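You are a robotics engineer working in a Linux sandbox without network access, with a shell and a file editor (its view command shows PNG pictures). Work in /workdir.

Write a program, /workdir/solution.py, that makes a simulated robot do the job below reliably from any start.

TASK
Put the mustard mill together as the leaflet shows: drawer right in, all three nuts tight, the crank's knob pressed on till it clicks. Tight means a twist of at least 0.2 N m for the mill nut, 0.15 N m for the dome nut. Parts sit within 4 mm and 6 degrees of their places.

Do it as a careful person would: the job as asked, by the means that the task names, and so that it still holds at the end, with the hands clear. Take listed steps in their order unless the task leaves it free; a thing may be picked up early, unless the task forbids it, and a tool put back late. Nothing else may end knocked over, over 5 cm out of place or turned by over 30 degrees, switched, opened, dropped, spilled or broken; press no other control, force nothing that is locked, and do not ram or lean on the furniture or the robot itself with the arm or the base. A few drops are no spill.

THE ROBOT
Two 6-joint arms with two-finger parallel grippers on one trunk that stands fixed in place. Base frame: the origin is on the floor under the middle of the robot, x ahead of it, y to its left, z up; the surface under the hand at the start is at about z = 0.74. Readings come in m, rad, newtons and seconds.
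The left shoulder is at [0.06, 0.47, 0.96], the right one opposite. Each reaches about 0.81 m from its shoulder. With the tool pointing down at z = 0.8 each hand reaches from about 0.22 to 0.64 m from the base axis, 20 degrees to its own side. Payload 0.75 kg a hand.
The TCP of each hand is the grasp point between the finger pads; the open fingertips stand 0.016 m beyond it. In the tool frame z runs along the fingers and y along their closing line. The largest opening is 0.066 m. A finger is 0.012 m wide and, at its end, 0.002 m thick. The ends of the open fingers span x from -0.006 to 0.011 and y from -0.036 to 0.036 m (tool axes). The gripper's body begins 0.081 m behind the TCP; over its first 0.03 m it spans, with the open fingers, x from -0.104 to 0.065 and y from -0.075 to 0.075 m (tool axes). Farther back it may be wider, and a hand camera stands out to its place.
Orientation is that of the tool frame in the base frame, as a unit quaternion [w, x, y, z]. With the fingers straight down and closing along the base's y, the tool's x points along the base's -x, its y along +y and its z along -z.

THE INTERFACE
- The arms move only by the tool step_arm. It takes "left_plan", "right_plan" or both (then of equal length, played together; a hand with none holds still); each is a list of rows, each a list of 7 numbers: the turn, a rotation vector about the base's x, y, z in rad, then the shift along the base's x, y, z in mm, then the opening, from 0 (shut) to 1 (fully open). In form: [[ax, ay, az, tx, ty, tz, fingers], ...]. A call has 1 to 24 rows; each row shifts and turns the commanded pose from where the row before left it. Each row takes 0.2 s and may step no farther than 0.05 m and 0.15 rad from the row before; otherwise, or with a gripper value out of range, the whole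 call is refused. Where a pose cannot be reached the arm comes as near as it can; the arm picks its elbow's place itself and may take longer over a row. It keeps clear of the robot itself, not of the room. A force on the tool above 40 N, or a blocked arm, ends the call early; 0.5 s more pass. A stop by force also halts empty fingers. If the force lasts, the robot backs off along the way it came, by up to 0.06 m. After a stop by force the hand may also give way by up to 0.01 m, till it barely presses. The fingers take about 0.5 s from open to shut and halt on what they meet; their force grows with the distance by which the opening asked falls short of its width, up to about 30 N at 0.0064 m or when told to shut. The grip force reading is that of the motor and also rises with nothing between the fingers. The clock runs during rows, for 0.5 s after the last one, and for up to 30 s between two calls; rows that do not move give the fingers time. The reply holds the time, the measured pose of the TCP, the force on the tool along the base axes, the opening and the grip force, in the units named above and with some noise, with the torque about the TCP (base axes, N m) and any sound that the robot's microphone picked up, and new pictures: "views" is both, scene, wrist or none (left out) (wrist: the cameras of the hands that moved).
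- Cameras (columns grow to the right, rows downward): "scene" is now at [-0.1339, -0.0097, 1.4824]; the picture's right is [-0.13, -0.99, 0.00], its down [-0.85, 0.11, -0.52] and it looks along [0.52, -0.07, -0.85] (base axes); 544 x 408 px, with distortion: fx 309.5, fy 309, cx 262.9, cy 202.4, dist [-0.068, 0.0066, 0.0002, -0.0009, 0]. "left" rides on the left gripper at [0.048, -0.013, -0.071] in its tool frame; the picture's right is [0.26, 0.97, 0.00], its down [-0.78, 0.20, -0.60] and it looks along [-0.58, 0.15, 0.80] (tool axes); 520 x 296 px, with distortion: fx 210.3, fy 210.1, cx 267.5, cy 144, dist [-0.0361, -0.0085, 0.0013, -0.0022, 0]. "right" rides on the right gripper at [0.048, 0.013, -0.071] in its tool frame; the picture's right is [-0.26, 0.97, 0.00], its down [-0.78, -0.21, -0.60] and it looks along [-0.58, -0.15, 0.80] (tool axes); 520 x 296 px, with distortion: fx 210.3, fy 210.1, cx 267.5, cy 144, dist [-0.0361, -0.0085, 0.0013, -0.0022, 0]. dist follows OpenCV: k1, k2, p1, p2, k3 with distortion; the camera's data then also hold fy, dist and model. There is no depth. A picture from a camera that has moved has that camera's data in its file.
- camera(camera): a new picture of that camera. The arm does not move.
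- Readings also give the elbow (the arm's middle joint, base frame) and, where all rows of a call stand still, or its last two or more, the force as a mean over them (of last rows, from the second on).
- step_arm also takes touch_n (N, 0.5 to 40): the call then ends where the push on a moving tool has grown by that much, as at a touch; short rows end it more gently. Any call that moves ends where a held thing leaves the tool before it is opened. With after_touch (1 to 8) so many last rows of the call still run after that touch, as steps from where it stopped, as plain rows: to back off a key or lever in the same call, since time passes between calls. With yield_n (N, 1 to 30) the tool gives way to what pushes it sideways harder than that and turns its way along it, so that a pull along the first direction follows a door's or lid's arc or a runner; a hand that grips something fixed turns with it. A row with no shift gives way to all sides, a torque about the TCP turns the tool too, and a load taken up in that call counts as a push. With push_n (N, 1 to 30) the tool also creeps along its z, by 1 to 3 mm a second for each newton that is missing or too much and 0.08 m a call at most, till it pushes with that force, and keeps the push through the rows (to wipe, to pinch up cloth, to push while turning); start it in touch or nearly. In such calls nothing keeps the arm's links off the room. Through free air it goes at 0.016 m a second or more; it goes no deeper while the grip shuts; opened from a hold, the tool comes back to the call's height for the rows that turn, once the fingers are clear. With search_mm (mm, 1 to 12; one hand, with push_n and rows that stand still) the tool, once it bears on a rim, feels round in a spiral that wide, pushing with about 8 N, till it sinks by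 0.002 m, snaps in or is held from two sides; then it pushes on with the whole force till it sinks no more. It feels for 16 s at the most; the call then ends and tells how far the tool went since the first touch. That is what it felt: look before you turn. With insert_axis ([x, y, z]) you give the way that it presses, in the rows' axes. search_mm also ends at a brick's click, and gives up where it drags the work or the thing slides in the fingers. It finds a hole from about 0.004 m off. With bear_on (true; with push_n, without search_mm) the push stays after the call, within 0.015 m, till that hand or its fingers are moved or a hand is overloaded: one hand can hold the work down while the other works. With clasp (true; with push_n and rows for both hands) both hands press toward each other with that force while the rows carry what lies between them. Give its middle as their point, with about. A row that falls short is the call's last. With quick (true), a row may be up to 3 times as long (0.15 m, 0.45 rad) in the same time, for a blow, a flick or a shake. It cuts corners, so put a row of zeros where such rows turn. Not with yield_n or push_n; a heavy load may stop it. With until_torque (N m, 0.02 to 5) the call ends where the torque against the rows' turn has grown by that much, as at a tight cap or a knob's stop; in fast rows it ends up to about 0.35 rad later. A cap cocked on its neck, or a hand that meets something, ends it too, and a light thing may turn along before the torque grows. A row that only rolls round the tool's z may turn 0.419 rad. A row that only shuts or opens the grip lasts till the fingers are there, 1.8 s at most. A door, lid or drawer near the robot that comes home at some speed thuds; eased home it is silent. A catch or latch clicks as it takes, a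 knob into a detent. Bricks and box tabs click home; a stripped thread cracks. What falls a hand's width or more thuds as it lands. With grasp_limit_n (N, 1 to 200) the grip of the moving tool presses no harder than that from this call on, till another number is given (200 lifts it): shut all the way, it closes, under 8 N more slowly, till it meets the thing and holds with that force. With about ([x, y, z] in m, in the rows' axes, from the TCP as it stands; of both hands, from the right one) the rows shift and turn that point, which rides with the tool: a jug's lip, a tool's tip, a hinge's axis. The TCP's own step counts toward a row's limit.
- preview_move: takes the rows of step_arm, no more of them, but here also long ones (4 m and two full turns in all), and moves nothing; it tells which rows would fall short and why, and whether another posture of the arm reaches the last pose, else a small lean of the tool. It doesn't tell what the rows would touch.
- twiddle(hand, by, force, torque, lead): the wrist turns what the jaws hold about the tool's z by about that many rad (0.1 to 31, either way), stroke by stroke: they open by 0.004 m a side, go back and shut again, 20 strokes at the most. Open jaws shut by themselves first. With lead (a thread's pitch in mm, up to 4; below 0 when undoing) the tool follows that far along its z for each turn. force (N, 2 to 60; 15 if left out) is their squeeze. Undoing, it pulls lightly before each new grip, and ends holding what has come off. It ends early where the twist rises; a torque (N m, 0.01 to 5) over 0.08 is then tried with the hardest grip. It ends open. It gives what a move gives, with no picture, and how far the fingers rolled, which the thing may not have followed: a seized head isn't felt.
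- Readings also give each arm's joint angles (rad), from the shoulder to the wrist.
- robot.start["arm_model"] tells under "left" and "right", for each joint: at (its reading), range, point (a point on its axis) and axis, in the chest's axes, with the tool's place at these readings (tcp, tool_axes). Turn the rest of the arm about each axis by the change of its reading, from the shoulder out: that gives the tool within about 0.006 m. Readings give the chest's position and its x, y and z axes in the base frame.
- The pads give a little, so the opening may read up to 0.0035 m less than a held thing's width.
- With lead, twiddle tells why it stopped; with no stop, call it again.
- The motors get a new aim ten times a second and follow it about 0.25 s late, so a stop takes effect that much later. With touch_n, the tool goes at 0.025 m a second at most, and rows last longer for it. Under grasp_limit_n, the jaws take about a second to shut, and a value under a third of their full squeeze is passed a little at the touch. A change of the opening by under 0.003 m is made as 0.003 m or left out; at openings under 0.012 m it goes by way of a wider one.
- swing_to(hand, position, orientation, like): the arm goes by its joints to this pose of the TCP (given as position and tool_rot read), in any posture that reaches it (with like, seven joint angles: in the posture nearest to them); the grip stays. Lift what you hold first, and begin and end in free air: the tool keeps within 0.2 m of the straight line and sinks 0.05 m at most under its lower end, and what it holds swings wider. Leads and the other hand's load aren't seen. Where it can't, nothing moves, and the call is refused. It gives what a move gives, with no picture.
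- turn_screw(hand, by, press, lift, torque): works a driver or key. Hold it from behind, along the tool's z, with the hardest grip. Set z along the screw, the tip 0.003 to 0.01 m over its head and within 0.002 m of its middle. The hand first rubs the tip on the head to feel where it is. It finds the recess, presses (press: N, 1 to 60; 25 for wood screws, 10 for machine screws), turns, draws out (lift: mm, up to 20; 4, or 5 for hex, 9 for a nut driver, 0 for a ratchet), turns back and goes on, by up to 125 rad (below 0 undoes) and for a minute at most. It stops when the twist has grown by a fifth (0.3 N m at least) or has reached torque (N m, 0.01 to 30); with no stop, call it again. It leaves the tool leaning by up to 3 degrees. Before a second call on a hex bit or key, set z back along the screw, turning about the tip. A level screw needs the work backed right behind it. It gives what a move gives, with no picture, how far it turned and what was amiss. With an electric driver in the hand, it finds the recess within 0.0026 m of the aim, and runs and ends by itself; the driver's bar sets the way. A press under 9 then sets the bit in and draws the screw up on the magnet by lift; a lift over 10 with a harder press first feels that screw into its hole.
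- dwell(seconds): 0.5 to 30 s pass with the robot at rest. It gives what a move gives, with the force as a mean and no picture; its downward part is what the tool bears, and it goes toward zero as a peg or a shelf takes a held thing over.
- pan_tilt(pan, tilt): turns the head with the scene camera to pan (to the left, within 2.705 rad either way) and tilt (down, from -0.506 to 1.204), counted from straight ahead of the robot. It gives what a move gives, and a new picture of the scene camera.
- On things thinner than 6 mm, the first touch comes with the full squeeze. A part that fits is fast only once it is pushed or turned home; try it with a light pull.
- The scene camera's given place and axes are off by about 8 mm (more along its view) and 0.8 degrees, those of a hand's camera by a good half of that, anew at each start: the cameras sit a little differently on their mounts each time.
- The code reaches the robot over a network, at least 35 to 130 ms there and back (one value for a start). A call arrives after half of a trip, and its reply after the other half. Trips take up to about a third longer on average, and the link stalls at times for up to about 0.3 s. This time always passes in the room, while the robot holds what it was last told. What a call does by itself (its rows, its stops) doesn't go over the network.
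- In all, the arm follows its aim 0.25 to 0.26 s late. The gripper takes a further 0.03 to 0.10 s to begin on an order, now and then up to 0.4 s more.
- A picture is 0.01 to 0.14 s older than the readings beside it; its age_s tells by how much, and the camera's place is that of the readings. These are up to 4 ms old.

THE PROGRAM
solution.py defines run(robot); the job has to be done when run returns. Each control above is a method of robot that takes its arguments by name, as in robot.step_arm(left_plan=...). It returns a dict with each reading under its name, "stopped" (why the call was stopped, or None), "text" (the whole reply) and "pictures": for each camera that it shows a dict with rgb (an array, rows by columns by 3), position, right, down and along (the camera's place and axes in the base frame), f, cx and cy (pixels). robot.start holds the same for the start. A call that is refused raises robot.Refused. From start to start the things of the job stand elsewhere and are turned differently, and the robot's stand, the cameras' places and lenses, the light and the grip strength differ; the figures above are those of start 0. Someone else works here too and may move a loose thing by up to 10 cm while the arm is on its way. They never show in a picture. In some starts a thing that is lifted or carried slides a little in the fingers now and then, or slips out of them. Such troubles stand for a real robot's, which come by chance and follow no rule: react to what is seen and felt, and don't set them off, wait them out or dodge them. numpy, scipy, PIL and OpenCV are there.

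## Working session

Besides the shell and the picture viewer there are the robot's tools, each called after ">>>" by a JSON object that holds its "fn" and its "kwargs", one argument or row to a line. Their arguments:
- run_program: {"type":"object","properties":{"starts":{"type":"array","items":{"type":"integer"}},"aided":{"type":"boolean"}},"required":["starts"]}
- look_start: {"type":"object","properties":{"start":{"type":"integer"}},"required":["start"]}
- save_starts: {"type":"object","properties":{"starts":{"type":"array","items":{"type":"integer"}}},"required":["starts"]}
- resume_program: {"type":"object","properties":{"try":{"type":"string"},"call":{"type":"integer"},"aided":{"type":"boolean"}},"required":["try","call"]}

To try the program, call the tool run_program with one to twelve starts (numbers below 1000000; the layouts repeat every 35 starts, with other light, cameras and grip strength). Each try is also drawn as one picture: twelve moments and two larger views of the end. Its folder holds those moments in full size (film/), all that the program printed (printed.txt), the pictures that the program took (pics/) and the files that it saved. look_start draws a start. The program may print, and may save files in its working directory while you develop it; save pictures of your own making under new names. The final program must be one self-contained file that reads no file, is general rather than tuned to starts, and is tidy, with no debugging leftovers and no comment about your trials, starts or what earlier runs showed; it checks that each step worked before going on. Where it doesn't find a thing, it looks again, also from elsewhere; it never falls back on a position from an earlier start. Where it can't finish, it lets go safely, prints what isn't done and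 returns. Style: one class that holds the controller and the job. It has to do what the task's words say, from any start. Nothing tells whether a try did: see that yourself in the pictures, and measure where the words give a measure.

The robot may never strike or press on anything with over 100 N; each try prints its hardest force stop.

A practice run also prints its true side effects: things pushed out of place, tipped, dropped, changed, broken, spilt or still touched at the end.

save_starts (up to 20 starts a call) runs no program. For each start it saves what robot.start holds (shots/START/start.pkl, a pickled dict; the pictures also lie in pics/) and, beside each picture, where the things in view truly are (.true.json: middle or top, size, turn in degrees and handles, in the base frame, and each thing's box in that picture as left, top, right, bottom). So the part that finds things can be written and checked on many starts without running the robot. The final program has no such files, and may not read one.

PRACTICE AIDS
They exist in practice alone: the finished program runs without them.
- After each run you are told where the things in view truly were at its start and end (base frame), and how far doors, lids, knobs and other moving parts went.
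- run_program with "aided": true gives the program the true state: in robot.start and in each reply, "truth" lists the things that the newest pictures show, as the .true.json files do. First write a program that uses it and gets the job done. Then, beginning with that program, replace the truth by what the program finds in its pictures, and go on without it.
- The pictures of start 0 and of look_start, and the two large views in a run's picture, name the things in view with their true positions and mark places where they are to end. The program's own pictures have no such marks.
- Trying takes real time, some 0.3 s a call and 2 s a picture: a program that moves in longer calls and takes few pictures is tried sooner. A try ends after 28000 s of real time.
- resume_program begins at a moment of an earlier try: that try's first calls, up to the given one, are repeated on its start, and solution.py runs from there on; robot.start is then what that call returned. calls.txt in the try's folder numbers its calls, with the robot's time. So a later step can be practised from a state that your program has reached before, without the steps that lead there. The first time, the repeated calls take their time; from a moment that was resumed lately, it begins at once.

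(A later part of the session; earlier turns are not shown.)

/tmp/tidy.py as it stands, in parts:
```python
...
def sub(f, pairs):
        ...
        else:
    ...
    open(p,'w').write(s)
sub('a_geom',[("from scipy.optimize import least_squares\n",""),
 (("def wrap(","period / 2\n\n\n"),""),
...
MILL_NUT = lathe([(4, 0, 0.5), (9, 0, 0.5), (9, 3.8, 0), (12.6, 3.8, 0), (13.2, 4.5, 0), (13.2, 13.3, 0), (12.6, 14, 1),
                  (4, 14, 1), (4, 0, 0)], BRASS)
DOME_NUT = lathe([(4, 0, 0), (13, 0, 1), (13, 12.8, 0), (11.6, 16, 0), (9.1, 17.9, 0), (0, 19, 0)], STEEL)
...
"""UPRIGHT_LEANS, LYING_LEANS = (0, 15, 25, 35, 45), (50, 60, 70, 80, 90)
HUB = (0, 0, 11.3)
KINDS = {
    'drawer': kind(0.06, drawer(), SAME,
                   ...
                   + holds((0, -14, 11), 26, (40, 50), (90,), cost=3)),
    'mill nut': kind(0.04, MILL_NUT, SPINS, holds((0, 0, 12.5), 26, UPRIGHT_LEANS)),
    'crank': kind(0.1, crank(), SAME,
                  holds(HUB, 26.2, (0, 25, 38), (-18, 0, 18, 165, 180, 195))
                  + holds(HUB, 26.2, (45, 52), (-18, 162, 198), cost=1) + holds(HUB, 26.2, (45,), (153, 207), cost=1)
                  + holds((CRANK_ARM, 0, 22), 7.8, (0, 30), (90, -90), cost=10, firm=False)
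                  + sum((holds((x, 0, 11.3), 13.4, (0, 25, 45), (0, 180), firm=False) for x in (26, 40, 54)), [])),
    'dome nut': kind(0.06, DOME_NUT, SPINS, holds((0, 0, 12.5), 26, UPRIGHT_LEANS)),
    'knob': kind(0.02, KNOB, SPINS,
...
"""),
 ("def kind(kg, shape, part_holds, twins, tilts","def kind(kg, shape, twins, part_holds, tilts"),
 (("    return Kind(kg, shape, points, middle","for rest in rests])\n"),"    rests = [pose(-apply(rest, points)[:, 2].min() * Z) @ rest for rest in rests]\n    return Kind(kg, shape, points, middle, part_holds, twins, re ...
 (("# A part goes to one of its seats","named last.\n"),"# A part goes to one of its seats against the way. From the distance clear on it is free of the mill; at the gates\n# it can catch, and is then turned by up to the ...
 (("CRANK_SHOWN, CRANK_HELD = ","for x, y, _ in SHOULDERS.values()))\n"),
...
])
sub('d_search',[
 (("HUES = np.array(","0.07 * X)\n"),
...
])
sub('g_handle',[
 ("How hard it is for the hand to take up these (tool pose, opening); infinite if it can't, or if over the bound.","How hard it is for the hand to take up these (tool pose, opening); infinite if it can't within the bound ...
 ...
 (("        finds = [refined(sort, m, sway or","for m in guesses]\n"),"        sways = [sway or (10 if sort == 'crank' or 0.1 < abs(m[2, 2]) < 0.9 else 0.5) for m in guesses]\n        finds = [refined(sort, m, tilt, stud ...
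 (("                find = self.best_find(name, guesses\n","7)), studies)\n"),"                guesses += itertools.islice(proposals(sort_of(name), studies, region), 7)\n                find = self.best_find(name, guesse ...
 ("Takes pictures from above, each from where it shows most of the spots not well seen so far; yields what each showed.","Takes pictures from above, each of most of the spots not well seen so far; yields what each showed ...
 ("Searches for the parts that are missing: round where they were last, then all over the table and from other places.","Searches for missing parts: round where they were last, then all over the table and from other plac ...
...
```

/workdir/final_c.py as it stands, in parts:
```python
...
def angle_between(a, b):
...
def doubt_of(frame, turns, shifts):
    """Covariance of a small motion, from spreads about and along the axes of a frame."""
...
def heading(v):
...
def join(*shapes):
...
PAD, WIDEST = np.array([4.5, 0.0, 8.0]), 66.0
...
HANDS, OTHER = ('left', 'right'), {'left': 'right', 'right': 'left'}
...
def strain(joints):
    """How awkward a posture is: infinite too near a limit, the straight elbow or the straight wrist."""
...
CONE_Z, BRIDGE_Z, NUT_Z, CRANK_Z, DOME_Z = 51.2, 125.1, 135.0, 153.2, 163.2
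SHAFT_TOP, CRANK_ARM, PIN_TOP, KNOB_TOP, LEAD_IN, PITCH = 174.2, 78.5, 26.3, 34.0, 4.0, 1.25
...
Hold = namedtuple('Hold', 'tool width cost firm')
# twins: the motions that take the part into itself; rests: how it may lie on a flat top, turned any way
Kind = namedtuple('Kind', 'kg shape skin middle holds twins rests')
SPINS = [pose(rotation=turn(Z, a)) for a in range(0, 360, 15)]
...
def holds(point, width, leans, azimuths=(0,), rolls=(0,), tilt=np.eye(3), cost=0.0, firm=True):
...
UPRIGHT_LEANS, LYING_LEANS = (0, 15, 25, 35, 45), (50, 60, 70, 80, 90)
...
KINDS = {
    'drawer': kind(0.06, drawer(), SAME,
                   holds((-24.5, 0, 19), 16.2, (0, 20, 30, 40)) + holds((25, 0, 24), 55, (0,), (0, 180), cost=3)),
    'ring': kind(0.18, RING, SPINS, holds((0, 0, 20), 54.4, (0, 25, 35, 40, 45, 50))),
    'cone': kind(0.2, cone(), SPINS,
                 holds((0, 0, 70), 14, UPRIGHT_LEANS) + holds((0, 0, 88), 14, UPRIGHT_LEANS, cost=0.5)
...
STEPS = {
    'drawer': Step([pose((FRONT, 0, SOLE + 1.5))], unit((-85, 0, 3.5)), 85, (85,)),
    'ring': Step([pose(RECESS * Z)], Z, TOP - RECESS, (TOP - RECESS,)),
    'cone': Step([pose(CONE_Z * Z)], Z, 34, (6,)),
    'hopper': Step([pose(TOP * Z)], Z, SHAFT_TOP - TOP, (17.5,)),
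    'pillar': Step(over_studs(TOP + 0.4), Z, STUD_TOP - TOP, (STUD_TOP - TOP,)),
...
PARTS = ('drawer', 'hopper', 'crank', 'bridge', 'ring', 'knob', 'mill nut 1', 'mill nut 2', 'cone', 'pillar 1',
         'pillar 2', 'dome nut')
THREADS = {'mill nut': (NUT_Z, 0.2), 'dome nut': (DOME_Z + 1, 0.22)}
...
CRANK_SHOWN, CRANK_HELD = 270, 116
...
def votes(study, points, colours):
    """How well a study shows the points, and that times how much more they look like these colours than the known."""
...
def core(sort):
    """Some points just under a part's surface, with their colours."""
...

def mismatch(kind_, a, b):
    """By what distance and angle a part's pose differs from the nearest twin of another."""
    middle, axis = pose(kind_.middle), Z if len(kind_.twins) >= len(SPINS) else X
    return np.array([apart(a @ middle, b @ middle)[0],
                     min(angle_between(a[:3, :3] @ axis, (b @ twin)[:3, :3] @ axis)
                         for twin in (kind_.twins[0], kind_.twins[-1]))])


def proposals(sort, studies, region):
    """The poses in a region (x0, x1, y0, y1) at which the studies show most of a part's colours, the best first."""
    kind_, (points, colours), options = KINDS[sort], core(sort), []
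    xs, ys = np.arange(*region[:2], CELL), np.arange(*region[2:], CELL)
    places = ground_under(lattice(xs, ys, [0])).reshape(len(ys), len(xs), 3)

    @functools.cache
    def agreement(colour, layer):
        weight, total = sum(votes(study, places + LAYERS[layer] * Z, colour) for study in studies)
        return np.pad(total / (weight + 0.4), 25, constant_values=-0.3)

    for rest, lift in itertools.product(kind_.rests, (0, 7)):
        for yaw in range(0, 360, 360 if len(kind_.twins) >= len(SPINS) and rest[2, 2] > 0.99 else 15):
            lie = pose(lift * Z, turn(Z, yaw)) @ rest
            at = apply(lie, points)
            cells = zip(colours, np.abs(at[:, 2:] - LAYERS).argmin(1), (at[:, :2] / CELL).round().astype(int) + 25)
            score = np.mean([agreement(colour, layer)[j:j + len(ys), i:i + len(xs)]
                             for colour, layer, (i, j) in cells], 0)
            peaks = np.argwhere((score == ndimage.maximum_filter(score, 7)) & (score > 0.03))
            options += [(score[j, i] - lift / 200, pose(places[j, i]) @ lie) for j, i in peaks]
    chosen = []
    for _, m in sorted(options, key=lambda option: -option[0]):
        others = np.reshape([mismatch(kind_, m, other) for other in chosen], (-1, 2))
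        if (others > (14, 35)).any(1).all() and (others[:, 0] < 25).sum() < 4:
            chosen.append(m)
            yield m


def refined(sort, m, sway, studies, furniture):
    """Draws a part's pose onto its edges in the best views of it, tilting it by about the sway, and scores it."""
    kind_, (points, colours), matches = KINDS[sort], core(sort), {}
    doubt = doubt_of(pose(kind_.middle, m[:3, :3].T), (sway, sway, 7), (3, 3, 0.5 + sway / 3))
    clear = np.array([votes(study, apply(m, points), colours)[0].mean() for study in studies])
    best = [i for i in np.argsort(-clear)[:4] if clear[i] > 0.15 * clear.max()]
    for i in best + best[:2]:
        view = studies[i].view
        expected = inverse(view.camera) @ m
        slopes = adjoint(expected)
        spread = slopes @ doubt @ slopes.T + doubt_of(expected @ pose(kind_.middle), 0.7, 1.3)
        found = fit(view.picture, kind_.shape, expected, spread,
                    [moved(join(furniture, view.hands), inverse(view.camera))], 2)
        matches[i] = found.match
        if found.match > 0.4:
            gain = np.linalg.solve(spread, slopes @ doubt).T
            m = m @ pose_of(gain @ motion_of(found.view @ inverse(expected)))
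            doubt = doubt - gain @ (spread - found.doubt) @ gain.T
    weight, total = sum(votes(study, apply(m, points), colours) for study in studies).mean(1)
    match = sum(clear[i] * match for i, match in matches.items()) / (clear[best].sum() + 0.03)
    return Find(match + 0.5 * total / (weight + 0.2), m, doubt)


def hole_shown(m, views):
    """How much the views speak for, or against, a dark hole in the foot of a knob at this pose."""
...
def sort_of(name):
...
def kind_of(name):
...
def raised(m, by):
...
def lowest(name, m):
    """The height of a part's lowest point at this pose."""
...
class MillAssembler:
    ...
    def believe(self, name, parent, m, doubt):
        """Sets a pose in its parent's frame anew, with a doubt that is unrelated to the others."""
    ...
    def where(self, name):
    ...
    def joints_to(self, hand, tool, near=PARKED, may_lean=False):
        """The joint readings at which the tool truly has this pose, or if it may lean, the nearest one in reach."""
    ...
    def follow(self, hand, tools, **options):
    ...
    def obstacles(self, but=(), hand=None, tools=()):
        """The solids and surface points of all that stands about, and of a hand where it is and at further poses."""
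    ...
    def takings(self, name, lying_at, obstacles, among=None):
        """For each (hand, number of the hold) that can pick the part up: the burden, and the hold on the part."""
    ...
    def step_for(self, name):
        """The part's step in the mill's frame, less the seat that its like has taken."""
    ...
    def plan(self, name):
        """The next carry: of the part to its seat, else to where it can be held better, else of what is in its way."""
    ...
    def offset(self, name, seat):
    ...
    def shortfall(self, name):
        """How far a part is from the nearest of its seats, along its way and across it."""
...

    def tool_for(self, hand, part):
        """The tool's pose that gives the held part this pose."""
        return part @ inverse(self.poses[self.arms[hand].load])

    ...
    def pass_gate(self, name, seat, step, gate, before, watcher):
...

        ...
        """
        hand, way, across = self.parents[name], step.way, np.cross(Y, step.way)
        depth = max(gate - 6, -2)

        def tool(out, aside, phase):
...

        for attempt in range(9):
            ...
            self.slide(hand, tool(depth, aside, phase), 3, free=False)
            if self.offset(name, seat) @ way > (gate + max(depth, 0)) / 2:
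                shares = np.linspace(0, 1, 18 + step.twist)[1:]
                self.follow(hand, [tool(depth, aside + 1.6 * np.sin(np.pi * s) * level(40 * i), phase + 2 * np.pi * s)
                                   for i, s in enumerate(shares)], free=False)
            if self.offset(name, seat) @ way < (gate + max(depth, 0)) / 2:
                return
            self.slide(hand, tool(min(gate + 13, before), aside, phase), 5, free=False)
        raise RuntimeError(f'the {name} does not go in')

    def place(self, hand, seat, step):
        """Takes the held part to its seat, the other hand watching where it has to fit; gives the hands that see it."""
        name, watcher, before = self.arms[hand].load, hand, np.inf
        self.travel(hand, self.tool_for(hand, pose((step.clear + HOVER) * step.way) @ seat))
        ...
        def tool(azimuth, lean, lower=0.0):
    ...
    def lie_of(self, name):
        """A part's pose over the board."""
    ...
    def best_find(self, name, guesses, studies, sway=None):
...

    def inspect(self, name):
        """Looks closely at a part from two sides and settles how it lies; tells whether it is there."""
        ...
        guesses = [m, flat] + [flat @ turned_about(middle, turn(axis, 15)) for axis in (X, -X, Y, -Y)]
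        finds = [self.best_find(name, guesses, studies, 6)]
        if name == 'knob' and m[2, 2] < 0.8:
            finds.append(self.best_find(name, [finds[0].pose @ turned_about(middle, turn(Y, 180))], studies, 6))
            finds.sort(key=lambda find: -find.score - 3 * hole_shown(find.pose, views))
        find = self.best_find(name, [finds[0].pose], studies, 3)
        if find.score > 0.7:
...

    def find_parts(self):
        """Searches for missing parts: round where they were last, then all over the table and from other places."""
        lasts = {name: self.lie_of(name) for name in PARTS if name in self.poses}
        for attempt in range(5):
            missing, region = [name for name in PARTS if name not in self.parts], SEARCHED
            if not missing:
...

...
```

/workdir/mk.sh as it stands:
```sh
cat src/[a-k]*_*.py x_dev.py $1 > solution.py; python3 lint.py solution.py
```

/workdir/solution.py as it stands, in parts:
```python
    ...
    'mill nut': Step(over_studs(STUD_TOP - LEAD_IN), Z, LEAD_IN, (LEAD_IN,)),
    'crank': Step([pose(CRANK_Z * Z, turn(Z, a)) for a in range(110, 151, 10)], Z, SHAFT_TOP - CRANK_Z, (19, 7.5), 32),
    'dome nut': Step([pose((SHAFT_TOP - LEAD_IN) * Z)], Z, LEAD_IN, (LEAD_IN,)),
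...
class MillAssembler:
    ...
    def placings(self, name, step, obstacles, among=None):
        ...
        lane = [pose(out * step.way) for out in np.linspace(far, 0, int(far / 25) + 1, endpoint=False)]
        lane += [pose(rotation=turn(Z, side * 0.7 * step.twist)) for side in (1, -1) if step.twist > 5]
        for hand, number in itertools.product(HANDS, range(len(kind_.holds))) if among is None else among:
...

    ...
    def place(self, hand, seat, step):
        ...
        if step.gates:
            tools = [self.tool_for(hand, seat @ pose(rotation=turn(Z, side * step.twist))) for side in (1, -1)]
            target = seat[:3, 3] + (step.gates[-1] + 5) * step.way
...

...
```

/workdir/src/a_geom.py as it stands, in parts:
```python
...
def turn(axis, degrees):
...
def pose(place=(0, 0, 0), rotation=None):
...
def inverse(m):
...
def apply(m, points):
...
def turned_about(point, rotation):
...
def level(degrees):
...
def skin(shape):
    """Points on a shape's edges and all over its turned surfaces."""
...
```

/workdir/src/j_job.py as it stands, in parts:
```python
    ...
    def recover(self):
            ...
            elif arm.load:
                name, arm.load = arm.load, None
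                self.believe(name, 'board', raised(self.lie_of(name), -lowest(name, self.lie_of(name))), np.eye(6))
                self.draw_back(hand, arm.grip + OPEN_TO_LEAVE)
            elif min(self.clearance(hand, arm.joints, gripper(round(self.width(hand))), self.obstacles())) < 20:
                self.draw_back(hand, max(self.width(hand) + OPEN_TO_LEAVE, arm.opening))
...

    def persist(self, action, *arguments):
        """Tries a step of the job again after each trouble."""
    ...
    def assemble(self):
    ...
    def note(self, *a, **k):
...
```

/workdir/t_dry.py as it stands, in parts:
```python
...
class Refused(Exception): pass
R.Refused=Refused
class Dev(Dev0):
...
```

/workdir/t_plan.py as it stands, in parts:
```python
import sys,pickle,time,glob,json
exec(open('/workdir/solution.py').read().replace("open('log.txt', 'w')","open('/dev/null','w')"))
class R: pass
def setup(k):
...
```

```bash
cd /workdir && cp -r src old/src_v16 && cat > /tmp/p1.py <<'EOF'
exec(open('/tmp/tidy.py').read().split("sub('a_geom'")[0])
sub('d_parts',[
("""# twins: the motions that take the part into itself; rests: how it may lie on a flat top, turned any way
Kind = namedtuple('Kind', 'kg shape skin middle holds twins rests')""",
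"""# twins: the motions that take the part into itself; rests: how it may lie on a flat top, turned any way;
# falls: how else it may lie once it has fallen
Kind = namedtuple('Kind', 'kg shape skin middle holds twins rests falls')"""),
(("def kind(kg,","twins, rests)\n"),
"""def hub_holds():
    \"\"\"The crank's hub grips like a hexagon: the pads go on two flats, clear of the arm, and as deep as they can.\"\"\"
    return [hold for azimuth, away in ((-30, -2), (30, -2), (150, 2), (210, 2)) for z, cost in ((9, 0), (11.3, 1))
            for hold in holds(z * Z + away * level(azimuth), 24.5, (0, 25, 38, 45, 52), (azimuth,), cost=cost)]


def kind(kg, shape, twins, part_holds, tilts=(0,), fallen=()):
    points = skin(shape)
    middle = (points.min(0) + points.max(0)) / 2
    lies = [pose(rotation=turn(Y, tilt)) @ pose(-middle) for tilt in tilts + fallen]
    lies = [pose(-apply(lie, points)[:, 2].min() * Z) @ lie for lie in lies]
    return Kind(kg, shape, points, middle, part_holds, twins, lies[:len(tilts)], lies[len(tilts):])
"""),
("HUB = (0, 0, 11.3)\n","NUT_HOLDS = holds((0, 0, 12.5), 26, UPRIGHT_LEANS) + holds((0, 0, 11.5), 26, LYING_LEANS, rolls=(0, 180), cost=4)\n"),
("kind(0.04, MILL_NUT, SPINS, holds((0, 0, 12.5), 26, UPRIGHT_LEANS)),","kind(0.04, MILL_NUT, SPINS, NUT_HOLDS, fallen=(90,)),"),
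("kind(0.06, DOME_NUT, SPINS, holds((0, 0, 12.5), 26, UPRIGHT_LEANS)),","kind(0.06, DOME_NUT, SPINS, NUT_HOLDS, fallen=(90,)),"),
(("                  holds(HUB, 26.2, (0, 25, 38)","cost=10, firm=False)\n"),
"""                  hub_holds() + holds((CRANK_ARM, 0, 22), 7.8, (0, 30), (90, -90), cost=10, firm=False)
"""),
])
sub('d_search',[
("def proposals(sort, studies, region):","def proposals(sort, rests, studies, region):"),
("itertools.product(kind_.rests, (0, 7))","itertools.product(rests, (0, 7))"),
("""def mismatch(kind_, a, b):""",
'''def colour_score(sort, poses, studies):
    """How much the studies show a part's colours at each of these poses."""
    points, colours = core(sort)
    weight, total = sum(votes(study, np.array([apply(m, points) for m in poses]), colours) for study in studies).mean(2)
    return total / (weight + 0.2)


def mismatch(kind_, a, b):'''),
("""    weight, total = sum(votes(study, apply(m, points), colours) for study in studies).mean(1)
""",""),
("0.5 * total / (weight + 0.2), m, doubt)","0.5 * colour_score(sort, [m], studies)[0], m, doubt)"),
])
sub('g_handle',[
(("            if self.offset(name, seat) @ way > (gate + max(depth, 0)) / 2:","                return\n"),
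"""            shares = np.linspace(0, 1, 18 + step.twist)[1:]
            spiral = [tool(depth, aside + 1.6 * np.sin(np.pi * s) * level(40 * i), phase + 2 * np.pi * s)
                      for i, s in enumerate(shares)]
            if self.offset(name, seat) @ way > halfway:
                for start in range(0, len(spiral), 9):
                    self.follow(hand, spiral[start:start + 9], free=False)
                    if self.offset(name, seat) @ way < min(depth + 1.5, halfway):
                        break
            if self.offset(name, seat) @ way < halfway:
                return
"""),
("        depth = max(gate - 6, -2)\n","        depth, halfway = max(gate - 6, -2), max(gate - 3, gate / 2)\n"),
("""    def tool_for(self, hand, part):""",
'''    def over_seat(self, name):
        return self.shortfall(name)[1] < 20

    def tool_for(self, hand, part):'''),
])
sub('i_find',[
("""                guesses += itertools.islice(proposals(sort_of(name), studies, region), 7)
""","""                for rests in (kind_of(name).rests, kind_of(name).falls * (name in lasts)):
                    guesses += itertools.islice(proposals(sort_of(name), rests, studies, region), 7)
"""),
("""    def inspect(self, name):""",
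'''    def snags(self, name, studies):
        """Where a part seems most to have stayed on the way to its seat; the crank may hang there at any slant."""
        step = self.step_for(name)
        if name == 'crank':
            step = step._replace(seats=[pose(CRANK_Z * Z, turn(Z, azimuth) @ turn(Y, droop))
                                        for azimuth in range(0, 360, 6) for droop in range(0, 61, 10)])
        over = inverse(self.where('board'))
        poses = [over @ pose(out * step.way) @ seat for seat in step.seats for out in np.arange(0, step.clear + 1, 4)]
        return [poses[i] for i in np.argsort(-colour_score(sort_of(name), poses, studies))[:6]]

    def inspect(self, name):'''),
(("        finds = [self.best_find(name, guesses, studies, 6)]","hole_shown(find.pose, views))\n"),
"""        finds = [self.best_find(name, guesses + (self.snags(name, studies) if self.over_seat(name) else []), studies, 6)]
        if sort_of(name) in ('knob', *THREADS) and m[2, 2] < 0.8:
            finds.append(self.best_find(name, [finds[0].pose @ turned_about(middle, turn(Y, 180))], studies, 6))
            self.note('HOLE', [(f.score, hole_shown(f.pose, views)) for f in finds])
            finds.sort(key=lambda find: -find.score - 3 * hole_shown(find.pose, views) * (name == 'knob'))
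"""),
(('''        """Searches for missing parts: round''',"        for attempt in range(5):\n"),
'''        """Searches for missing parts: on the mill or round where they were last, then all over the table."""
        lasts = {name: self.lie_of(name) for name in PARTS if name in self.poses}
        for name in lasts:
            if name not in self.parts and self.over_seat(name):
                self.parts.add(name)
                if not self.inspect(name):
                    self.parts.remove(name)
        for attempt in range(5):
'''),
])
sub('j_job',[
("""                name, arm.load = arm.load, None
                self.believe(name, 'board', raised(self.lie_of(name), -lowest(name, self.lie_of(name))), np.eye(6))
""","""                name, arm.load = arm.load, None
                fall = 0 if self.over_seat(name) else lowest(name, self.lie_of(name))
                self.believe(name, 'board', raised(self.lie_of(name), -fall), np.eye(6))
"""),
])
EOF
python3 /tmp/p1.py && sh mk.sh f1.py; cat f1.py; grep -n "def level" -A3 src/a_geom.py; cat lint.py | head -30
```

```text
def run(robot):
    s = Dev(robot)
    try: s.assemble()
    except Exception: traceback.print_exc(file=sys.stdout, limit=-3)
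    print('calls', s.calls, 'cpu', round(time.process_time()))
118:def level(degrees):
119-    return np.array([np.cos(np.radians(degrees)), np.sin(np.radians(degrees)), 0.0])
120-
121-
import sys, ast, builtins, symtable, re
src=open(sys.argv[1]).read(); top=symtable.symtable(src,'s','exec')
defined={s.get_name() for s in top.get_symbols() if s.is_assigned() or s.is_imported() or s.is_namespace()}|set(dir(builtins))
used=set()
def walk(t):
    for s in t.get_symbols():
        if s.is_referenced() and s.is_global():
            used.add(s.get_name())
            if s.get_name() not in defined: print('UNDEFINED',s.get_name(),t.get_name())
        if len(sys.argv)>2 and t.get_type()=='function' and s.is_local() and not s.is_referenced() and not s.get_name().startswith(('_','.')) and not any(s.get_name() in c.get_identifiers() for c in t.get_children()): print('unused local',s.get_name(),t.get_name())
    for c in t.get_children(): walk(c)
walk(top)
tree=ast.parse(src); cls=[n for n in tree.body if isinstance(n,ast.ClassDef)][0]
methods={n.name for n in cls.body if isinstance(n,ast.FunctionDef)}
attrs=[n for n in ast.walk(cls) if isinstance(n,ast.Attribute) and isinstance(n.value,ast.Name) and n.value.id=='self']
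stored={n.attr for n in attrs if isinstance(n.ctx,ast.Store)}; loaded={n.attr for n in attrs if isinstance(n.ctx,ast.Load)}
for a in loaded-stored-methods: print('UNDEFINED attr',a)
if len(sys.argv)>2:
    print('unused globals',sorted(defined-used-set(dir(builtins))-{'run'})); print('unused attrs',sorted((stored|methods)-loaded))
    print('long lines',[(i+1,len(l)) for i,l in enumerate(src.split('\n')) if len(l)>int(sys.argv[2])])
```

```bash
cd /workdir && cp solution.py /tmp/dev_dry.py && sed -i "s#open('/workdir/solution.py')#open(__import__('os').environ.get('BUILD','/workdir/solution.py'))#" t_plan.py && export OMP_NUM_THREADS=1 BUILD=/tmp/dev_dry.py && (python3 t_dry.py $(seq 0 2 34) > dry_c.txt 2>&1 & python3 t_dry.py $(seq 1 2 33) > dry_d.txt 2>&1; wait); cat dry_c.txt dry_d.txt | sort -n | sed -E 's/arc [lr][0-9]+:[0-9]+\|//g; s/\|lead.*\|press[^ ]* \[[^]]*\]//' | cut -c1-230
```

```text
0 [510 -67] 3579 CRANK l mill 10.1 pick 77/45 place -60/45|lead l45,0:11/10|lead l45,0:18/40|lead r45,-30:18/24|lead r45,0:9/8|press r[30, 15]:2.7|TROUBLE 'R' object has no attribute 'dwell' ['recover:2067'] None|TROUBLE 'R' objec
1 [560 -17] 3570 nopost drawer|CRANK l board 11.9 pick 0/0 place 0/0|CRANK l mill 7.2 pick -60/52 place -40/52|lead l70,15:4/3|lead l45,0:19/40|lead r45,-15:24/23|press r[30, 25]:4.6|TROUBLE 'R' object has no attribute 'dwell' ['r
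2 [ 510 -117] 3738 CRANK l board 9.7 pick 13/6 place 0/0|CRANK r mill 6.5 pick 120/25 place 0/25|lead l45,0:11/10|lead l45,0:15/40|lead r45,-30:19/27|lead r45,0:11/10|press r[285, 0]:1.4|TROUBLE 'R' object has no attribute 'dwell'
3 [510 -67] 3598 CRANK l board 14.5 pick 72/23 place 0/0|CRANK r mill 7.6 pick 60/25 place 80/25|lead l45,0:4/3|lead l45,0:18/40|lead r45,-30:18/24|lead r45,0:9/8|press r[30, 15]:2.7|TROUBLE 'R' object has no attribute 'dwell' ['r
4 [560 -17] 3506 nopost drawer|CRANK l mill 9.2 pick 33/52 place -60/52|lead l70,0:11/10|lead l45,0:20/40|lead r45,-15:23/22|press r[30, 25]:4.6|TROUBLE 'R' object has no attribute 'dwell' ['recover:2067'] None|TROUBLE 'R' object 
5 [560 -17] 3458 CRANK l mill 8.2 pick 31/45 place -40/45|lead l70,15:4/3|lead l45,0:19/40|lead r45,-15:24/23|press r[30, 25]:4.6|TROUBLE 'R' object has no attribute 'dwell' ['recover:2067'] None|TROUBLE 'R' object has no attribut
6 [ 460 -117] 3614 nopost drawer|CRANK l mill 7.6 pick 61/47 place -60/52|lead l45,0:11/10|lead r45,30:20/40|lead r70,30:15/22|lead r45,0:10/9|press r[30, 0]:0.8|TROUBLE 'R' object has no attribute 'dwell' ['recover:2067'] None|TR
7 [510 -17] 3607 CRANK l mill 7.0 pick -177/45 place -60/45|lead l45,0:11/10|lead l45,0:21/40|lead r45,-15:22/21|press r[45, 15]:3.5|TROUBLE 'R' object has no attribute 'dwell' ['recover:2067'] None|TROUBLE 'R' object has no attri
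8 [560 -17] 3484 nopost drawer|CRANK l mill 7.1 pick 123/48 place -60/52|lead l70,0:11/10|lead l45,0:20/40|lead r45,-15:23/22|press r[30, 25]:4.6|TROUBLE 'R' object has no attribute 'dwell' ['recover:2067'] None|TROUBLE 'R' object
9 [560 -17] 3463 CRANK l mill 6.2 pick -95/46 place -40/52|lead l70,15:4/3|lead l45,0:19/40|lead r45,-15:24/23|press r[30, 25]:4.6|TROUBLE 'R' object has no attribute 'dwell' ['recover:2067'] None|TROUBLE 'R' object has no attribu
10 [560 -17] 3556 nopost drawer|CRANK l mill 7.0 pick 113/48 place -60/52|lead l70,0:11/10|lead l45,0:20/40|lead r45,-15:23/22|press r[30, 25]:4.6|TROUBLE 'R' object has no attribute 'dwell' ['recover:2067'] None|TROUBLE 'R' objec
11 [ 510 -117] 4043 CRANK l board 10.7 pick -106/11 place 0/0|CRANK r mill 6.5 pick 120/25 place 0/25|lead l45,0:11/10|lead l45,0:15/40|lead r45,-30:19/27|lead r45,0:11/10|press r[285, 0]:1.4|TROUBLE 'R' object has no attribute 'd
12 [ 510 -117] 3725 CRANK l board 10.0 pick -61/7 place 0/0|CRANK r mill 6.6 pick 60/25 place 80/25|lead l45,15:4/3|lead l45,0:14/40|lead r45,-30:20/28|lead r45,0:11/10|press r[285, 0]:1.4|TROUBLE 'R' object has no attribute 'dwel
13 [510 -67] 3467 CRANK l mill 7.4 pick -131/40 place -40/45|lead l70,15:4/3|lead l45,0:18/40|lead r45,-30:18/24|lead r45,0:9/8|press r[30, 15]:2.7|TROUBLE 'R' object has no attribute 'dwell' ['recover:2067'] None|TROUBLE 'R' obje
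14 [560 -17] 3606 CRANK l mill 9.9 pick 114/45 place -40/45|lead l70,15:4/3|lead l45,0:19/40|lead r45,-15:24/23|press r[30, 25]:4.6|TROUBLE 'R' object has no attribute 'dwell' ['recover:2067'] None|TROUBLE 'R' object has no attrib
15 [560 -17] 3687 CRANK l mill 5.8 pick -6/52 place -40/52|lead l70,15:4/3|lead l45,0:19/40|lead r45,-15:24/23|press r[30, 25]:4.6|TROUBLE 'R' object has no attribute 'dwell' ['recover:2067'] None|TROUBLE 'R' object has no attribu
16 [ 510 -167] 3998 CRANK l board 10.6 pick 0/0 place 0/0|CRANK r mill 5.9 pick -62/0 place 0/0|lead l45,0:9/8|lead r45,30:18/40|lead r70,30:15/24|lead r45,0:12/11|press r[30, 0]:1.0|TROUBLE 'R' object has no attribute 'dwell' ['r
17 [560 -17] 3468 CRANK l mill 11.2 pick -158/52 place -60/52|lead l70,0:11/10|lead l45,0:20/40|lead r45,-15:23/22|press r[30, 25]:4.6|TROUBLE 'R' object has no attribute 'dwell' ['recover:2067'] None|TROUBLE 'R' object has no att
18 [560 -17] 3451 nopost drawer|CRANK l mill 5.6 pick 60/52 place -60/52|lead l70,0:11/10|lead l45,0:20/40|lead r45,-15:23/22|press r[30, 25]:4.6|TROUBLE 'R' object has no attribute 'dwell' ['recover:2067'] None|TROUBLE 'R' object
19 [560 -17] 3554 CRANK l mill 4.0 pick -34/50 place -40/45|lead l70,15:4/3|lead l45,0:19/40|lead r45,-15:24/23|press r[30, 25]:4.6|TROUBLE 'R' object has no attribute 'dwell' ['recover:2067'] None|TROUBLE 'R' object has no attrib
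20 [ 410 -167] 3752 CRANK l board 8.3 pick -109/6 place 0/0|CRANK r mill 5.0 pick -37/0 place 0/0|lead l45,15:4/3|lead r45,15:23/40|lead r70,15:13/19|lead r70,-15:9/8|press r[30, 0]:0.7|TROUBLE 'R' object has no attribute 'dwell' 
21 [560 -17] 3720 CRANK l mill 8.9 pick 94/45 place -40/45|lead l70,15:4/3|lead l45,0:19/40|lead r45,-15:24/23|press r[30, 25]:4.6|TROUBLE 'R' object has no attribute 'dwell' ['recover:2067'] None|TROUBLE 'R' object has no attribu
22 [560 -17] 3399 CRANK l mill 9.2 pick -5/47 place -60/52|lead l70,0:11/10|lead l45,0:20/40|lead r45,-15:23/22|press r[30, 25]:4.6|TROUBLE 'R' object has no attribute 'dwell' ['recover:2067'] None|TROUBLE 'R' object has no attrib
23 [560 -17] 3504 nopost drawer|CRANK l mill 9.5 pick 28/45 place -60/52|lead l70,0:11/10|lead l45,0:20/40|lead r45,-15:23/22|press r[30, 25]:4.6|TROUBLE 'R' object has no attribute 'dwell' ['recover:2067'] None|TROUBLE 'R' object
24 [510 -67] 3791 CRANK l board 12.3 pick 0/0 place 0/0|CRANK r mill 7.3 pick 120/38 place 0/38|lead l45,0:11/10|lead l45,0:18/40|lead r45,-30:18/24|lead r45,0:9/8|press r[30, 15]:2.7|TROUBLE 'R' object has no attribute 'dwell' ['
25 [560 -17] 3505 nopost drawer|CRANK l mill 8.6 pick -124/45 place -40/45|lead l70,15:4/3|lead l45,0:19/40|lead r45,-15:24/23|press r[30, 25]:4.6|TROUBLE 'R' object has no attribute 'dwell' ['recover:2067'] None|TROUBLE 'R' objec
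26 [560 -67] 3701 CRANK l board 14.3 pick 0/0 place 0/0|CRANK r mill 9.4 pick 60/52 place 80/52|lead l45,0:4/3|lead l45,0:16/40|lead r45,0:27/26|press r[30, 25]:3.8|TROUBLE 'R' object has no attribute 'dwell' ['recover:2067'] None
27 [560 -17] 3689 CRANK l mill 8.3 pick 70/52 place -60/52|lead l70,0:11/10|lead l45,0:20/40|lead r45,-15:23/22|press r[30, 25]:4.6|TROUBLE 'R' object has no attribute 'dwell' ['recover:2067'] None|TROUBLE 'R' object has no attrib
28 [560 -17] 3685 nopost drawer|CRANK l mill 5.3 pick 111/50 place -40/45|lead l70,15:4/3|lead l45,0:19/40|lead r45,-15:24/23|press r[30, 25]:4.6|TROUBLE 'R' object has no attribute 'dwell' ['recover:2067'] None|TROUBLE 'R' object
29 [560 -67] 3697 CRANK l board 14.2 pick 0/0 place 0/0|CRANK r mill 9.4 pick 60/52 place 80/52|lead l45,0:4/3|lead l45,0:16/40|lead r45,0:27/26|press r[30, 25]:3.8|TROUBLE 'R' object has no attribute 'dwell' ['recover:2067'] None
30 [560 -17] 3686 nopost drawer|CRANK l mill 5.4 pick 90/52 place -60/52|lead l70,0:11/10|lead l45,0:20/40|lead r45,-15:23/22|press r[30, 25]:4.6|TROUBLE 'R' object has no attribute 'dwell' ['recover:2067'] None|TROUBLE 'R' object
31 [ 510 -167] 3744 CRANK r mill 4.9 pick 42/40 place 80/45|lead l58,30:4/3|lead r45,30:18/40|lead r70,30:15/24|lead r45,0:12/11|press r[30, 0]:1.0|TROUBLE 'R' object has no attribute 'dwell' ['recover:2067'] None|TROUBLE 'R' obje
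32 [460 -17] 3601 CRANK l mill 5.9 pick 53/34 place -40/38|lead l70,15:4/3|lead l45,0:22/40|lead r45,-30:15/20|lead r45,0:8/7|press r[255, 0]:2.4|TROUBLE 'R' object has no attribute 'dwell' ['recover:2067'] None|TROUBLE 'R' object
33 [560 -17] 3604 CRANK l board 12.9 pick 26/17 place 0/0|CRANK l mill 7.2 pick -60/52 place -40/52|lead l70,15:4/3|lead l45,0:19/40|lead r45,-15:24/23|press r[30, 25]:4.6|TROUBLE 'R' object has no attribute 'dwell' ['recover:2067
34 [560 -17] 3570 CRANK l mill 8.3 pick -130/52 place -60/52|lead l70,0:11/10|lead l45,0:20/40|lead r45,-15:23/22|press r[30, 25]:4.6|TROUBLE 'R' object has no attribute 'dwell' ['recover:2067'] None|TROUBLE 'R' object has no attr
```

```bash
cd /workdir && sed -i 's/^R.Refused=Refused/R.Refused=Refused; R.dwell=lambda s,**k: {}/' t_dry.py && cat > t_crank.py <<'EOF'
import sys; ks=list(map(int,sys.argv[2:])); top=int(sys.argv[1]); sys.argv[0]='y'; exec(open('/workdir/t_plan.py').read())
STEPS['crank']=STEPS['crank']._replace(seats=[pose(CRANK_Z * Z, turn(Z, a)) for a in range(110, top+1, 10)])
for k in ks:
    s=setup(k); out=[]
    for n in ('drawer','ring','cone','hopper','pillar 1','pillar 2','bridge','mill nut 1','mill nut 2'):
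        m=s.step_for(n).seats[0]
        if 'nut' in n: m=raised(m,NUT_Z-m[2,3])
        s.believe(n,None,m,np.eye(6)); s.fitted.append(n)
    t0=time.time()
    for i in range(3):
        c=s.plan('crank'); h=KINDS['crank'].holds[c.number]; p=apply(h.tool,PAD); T=c.seat@h.tool
        ob=s.obstacles(but=['crank'])
        tk=s.takings('crank',s.where('crank'),ob,[(c.hand,c.number)]).get((c.hand,c.number),[np.nan])[0]
        ext=[strain(s.joints_to(c.hand,c.seat@pose(rotation=turn(Z,a))@h.tool)) for a in (-32,0,32)]
        out.append(f'{c.name[:2]} {c.hand[0]} {c.step.on} {c.cost:.1f} (take {tk:.1f}) hold {p.round(0)} az{heading(h.tool[:3,1])-90:.0f} lean{angle_between(h.tool[:3,2],-Z):.0f} seat {heading(c.seat[:3,0]):.0f} '+(str(np.round(ext,1)) if c.step.on=='mill' else ''))
        s.believe(c.name,None,c.seat,np.eye(6))
        if c.step.on=='mill': break
    print(k,s.axis[:2].astype(int),' | '.join(out),f'{time.time()-t0:.0f}s',flush=True)
EOF
export OMP_NUM_THREADS=1 BUILD=/tmp/dev_dry.py; (python3 t_crank.py 150 0 1 2 3 4 5 6 8 14 17 26 31 32 > /tmp/a.txt 2>&1 & python3 t_crank.py 170 0 1 2 3 4 5 6 8 14 17 26 31 32 > /tmp/b.txt 2>&1; wait); cat /tmp/a.txt; echo; cat /tmp/b.txt; grep -h CRANK dry_a.txt dry_b.txt | sort -n | grep -oE "^[0-9]+ |CRANK[^|]*" | tr '\n' ' ' | sed 's/CRANK//g' | cut -c1-1800
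```

```text
0 [510 -67] cr l mill 10.1 (take 6.0) hold [-2.  1. 11.] az-210 lean45 seat 150 [inf 0.9 1.3] 1s
1 [560 -17] cr l board 11.9 (take 2.4) hold [54.  0. 11.] az-180 lean0 seat 90  | cr l mill 7.2 (take 5.2) hold [-2. -1. 11.] az-150 lean52 seat 110 [0.9 0.8 1.6] 2s
2 [ 510 -117] cr l board 9.7 (take 0.8) hold [40.  0. 11.] az0 lean0 seat -90  | cr r mill 6.5 (take 4.7) hold [-2. -1. 11.] az-150 lean25 seat 150 [0.7 0.2 0.2] 3s
3 [510 -67] cr l board 14.5 (take 4.7) hold [54.  0. 11.] az-180 lean0 seat 90  | cr r mill 7.6 (take 4.8) hold [-2.  1. 11.] az-30 lean25 seat 110 [0.3 0.5 3.6] 3s
4 [560 -17] cr l mill 9.2 (take 6.2) hold [-2.  1. 11.] az-210 lean52 seat 150 [inf 0.7 0.7] 1s
5 [560 -17] cr l mill 8.2 (take 5.5) hold [-2. -1. 11.] az-150 lean45 seat 110 [1.6 0.8 4. ] 1s
6 [ 460 -117] cr l mill 7.6 (take 5.2) hold [-2.  1. 11.] az-210 lean52 seat 150 [3.3 0.9 1.4] 3s
8 [560 -17] cr l mill 7.1 (take 4.0) hold [-2.  1. 11.] az-210 lean52 seat 150 [inf 0.7 0.7] 1s
14 [560 -17] cr l mill 9.9 (take 7.2) hold [-2. -1. 11.] az-150 lean45 seat 110 [1.6 0.8 4. ] 1s
17 [560 -17] cr l mill 11.2 (take 8.1) hold [-2.  1. 11.] az-210 lean52 seat 150 [inf 0.7 0.7] 1s
26 [560 -67] cr l board 14.3 (take 2.4) hold [54.  0. 11.] az-180 lean0 seat 90  | cr r mill 9.4 (take 5.2) hold [-2.  1. 11.] az-30 lean52 seat 110 [0.9 0.5 inf] 2s
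31 [ 510 -167] cr r mill 4.9 (take 3.2) hold [-2.  1.  9.] az-30 lean45 seat 110 [0.7 0.3 0.5] 2s
32 [460 -17] cr l mill 6.0 (take 4.3) hold [-2. -1. 11.] az-150 lean38 seat 110 [0.3 0.3 0.6] 1s

0 [510 -67] cr l mill 8.5 (take 6.0) hold [-2.  1. 11.] az-210 lean45 seat 160 [2.8 0.8 2.8] 2s
1 [560 -17] cr l board 12.1 (take 2.4) hold [54.  0. 11.] az-180 lean0 seat 90  | cr l mill 7.4 (take 5.3) hold [-2. -1. 11.] az-150 lean52 seat 110 [0.9 0.8 1.6] 3s
2 [ 510 -117] cr l board 9.5 (take 0.8) hold [40.  0. 11.] az0 lean0 seat -90  | cr r mill 6.2 (take 4.7) hold [-2. -1. 11.] az-150 lean25 seat 170 [0.3 0.2 0.2] 4s
3 [510 -67] cr l board 13.9 (take 4.8) hold [40.  0. 11.] az0 lean0 seat -90  | cr r mill 6.8 (take 5.2) hold [-2. -1. 11.] az-150 lean38 seat 170 [0.5 0.3 0.3] 3s
4 [560 -17] cr l mill 8.2 (take 6.2) hold [-2.  1. 11.] az-210 lean52 seat 170 [0.9 0.8 1.6] 1s
5 [560 -17] cr l mill 7.4 (take 5.4) hold [-2.  1. 11.] az-210 lean52 seat 170 [0.9 0.8 1.6] 1s
6 [ 460 -117] cr l mill 7.6 (take 5.2) hold [-2.  1. 11.] az-210 lean52 seat 150 [3.3 0.9 1.4] 4s
8 [560 -17] cr l mill 5.9 (take 3.2) hold [-2.  1. 11.] az-210 lean45 seat 170 [1.6 0.8 4. ] 1s
14 [560 -17] cr l mill 9.9 (take 7.2) hold [-2. -1. 11.] az-150 lean45 seat 110 [1.6 0.8 4. ] 1s
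17 [560 -17] cr l mill 7.6 (take 4.9) hold [-2.  1. 11.] az-210 lean45 seat 170 [1.6 0.8 4. ] 1s
26 [560 -67] cr l mill 11.6 (take 5.7) hold [-2.  1. 11.] az-210 lean52 seat 160 [inf 1.5 inf] 1s
31 [ 510 -167] cr r mill 4.9 (take 3.2) hold [-2.  1.  9.] az-30 lean45 seat 110 [0.7 0.3 0.5] 2s
32 [460 -17] cr l mill 6.0 (take 4.3) hold [-2. -1. 11.] az-150 lean38 seat 110 [0.3 0.3 0.6] 2s
```

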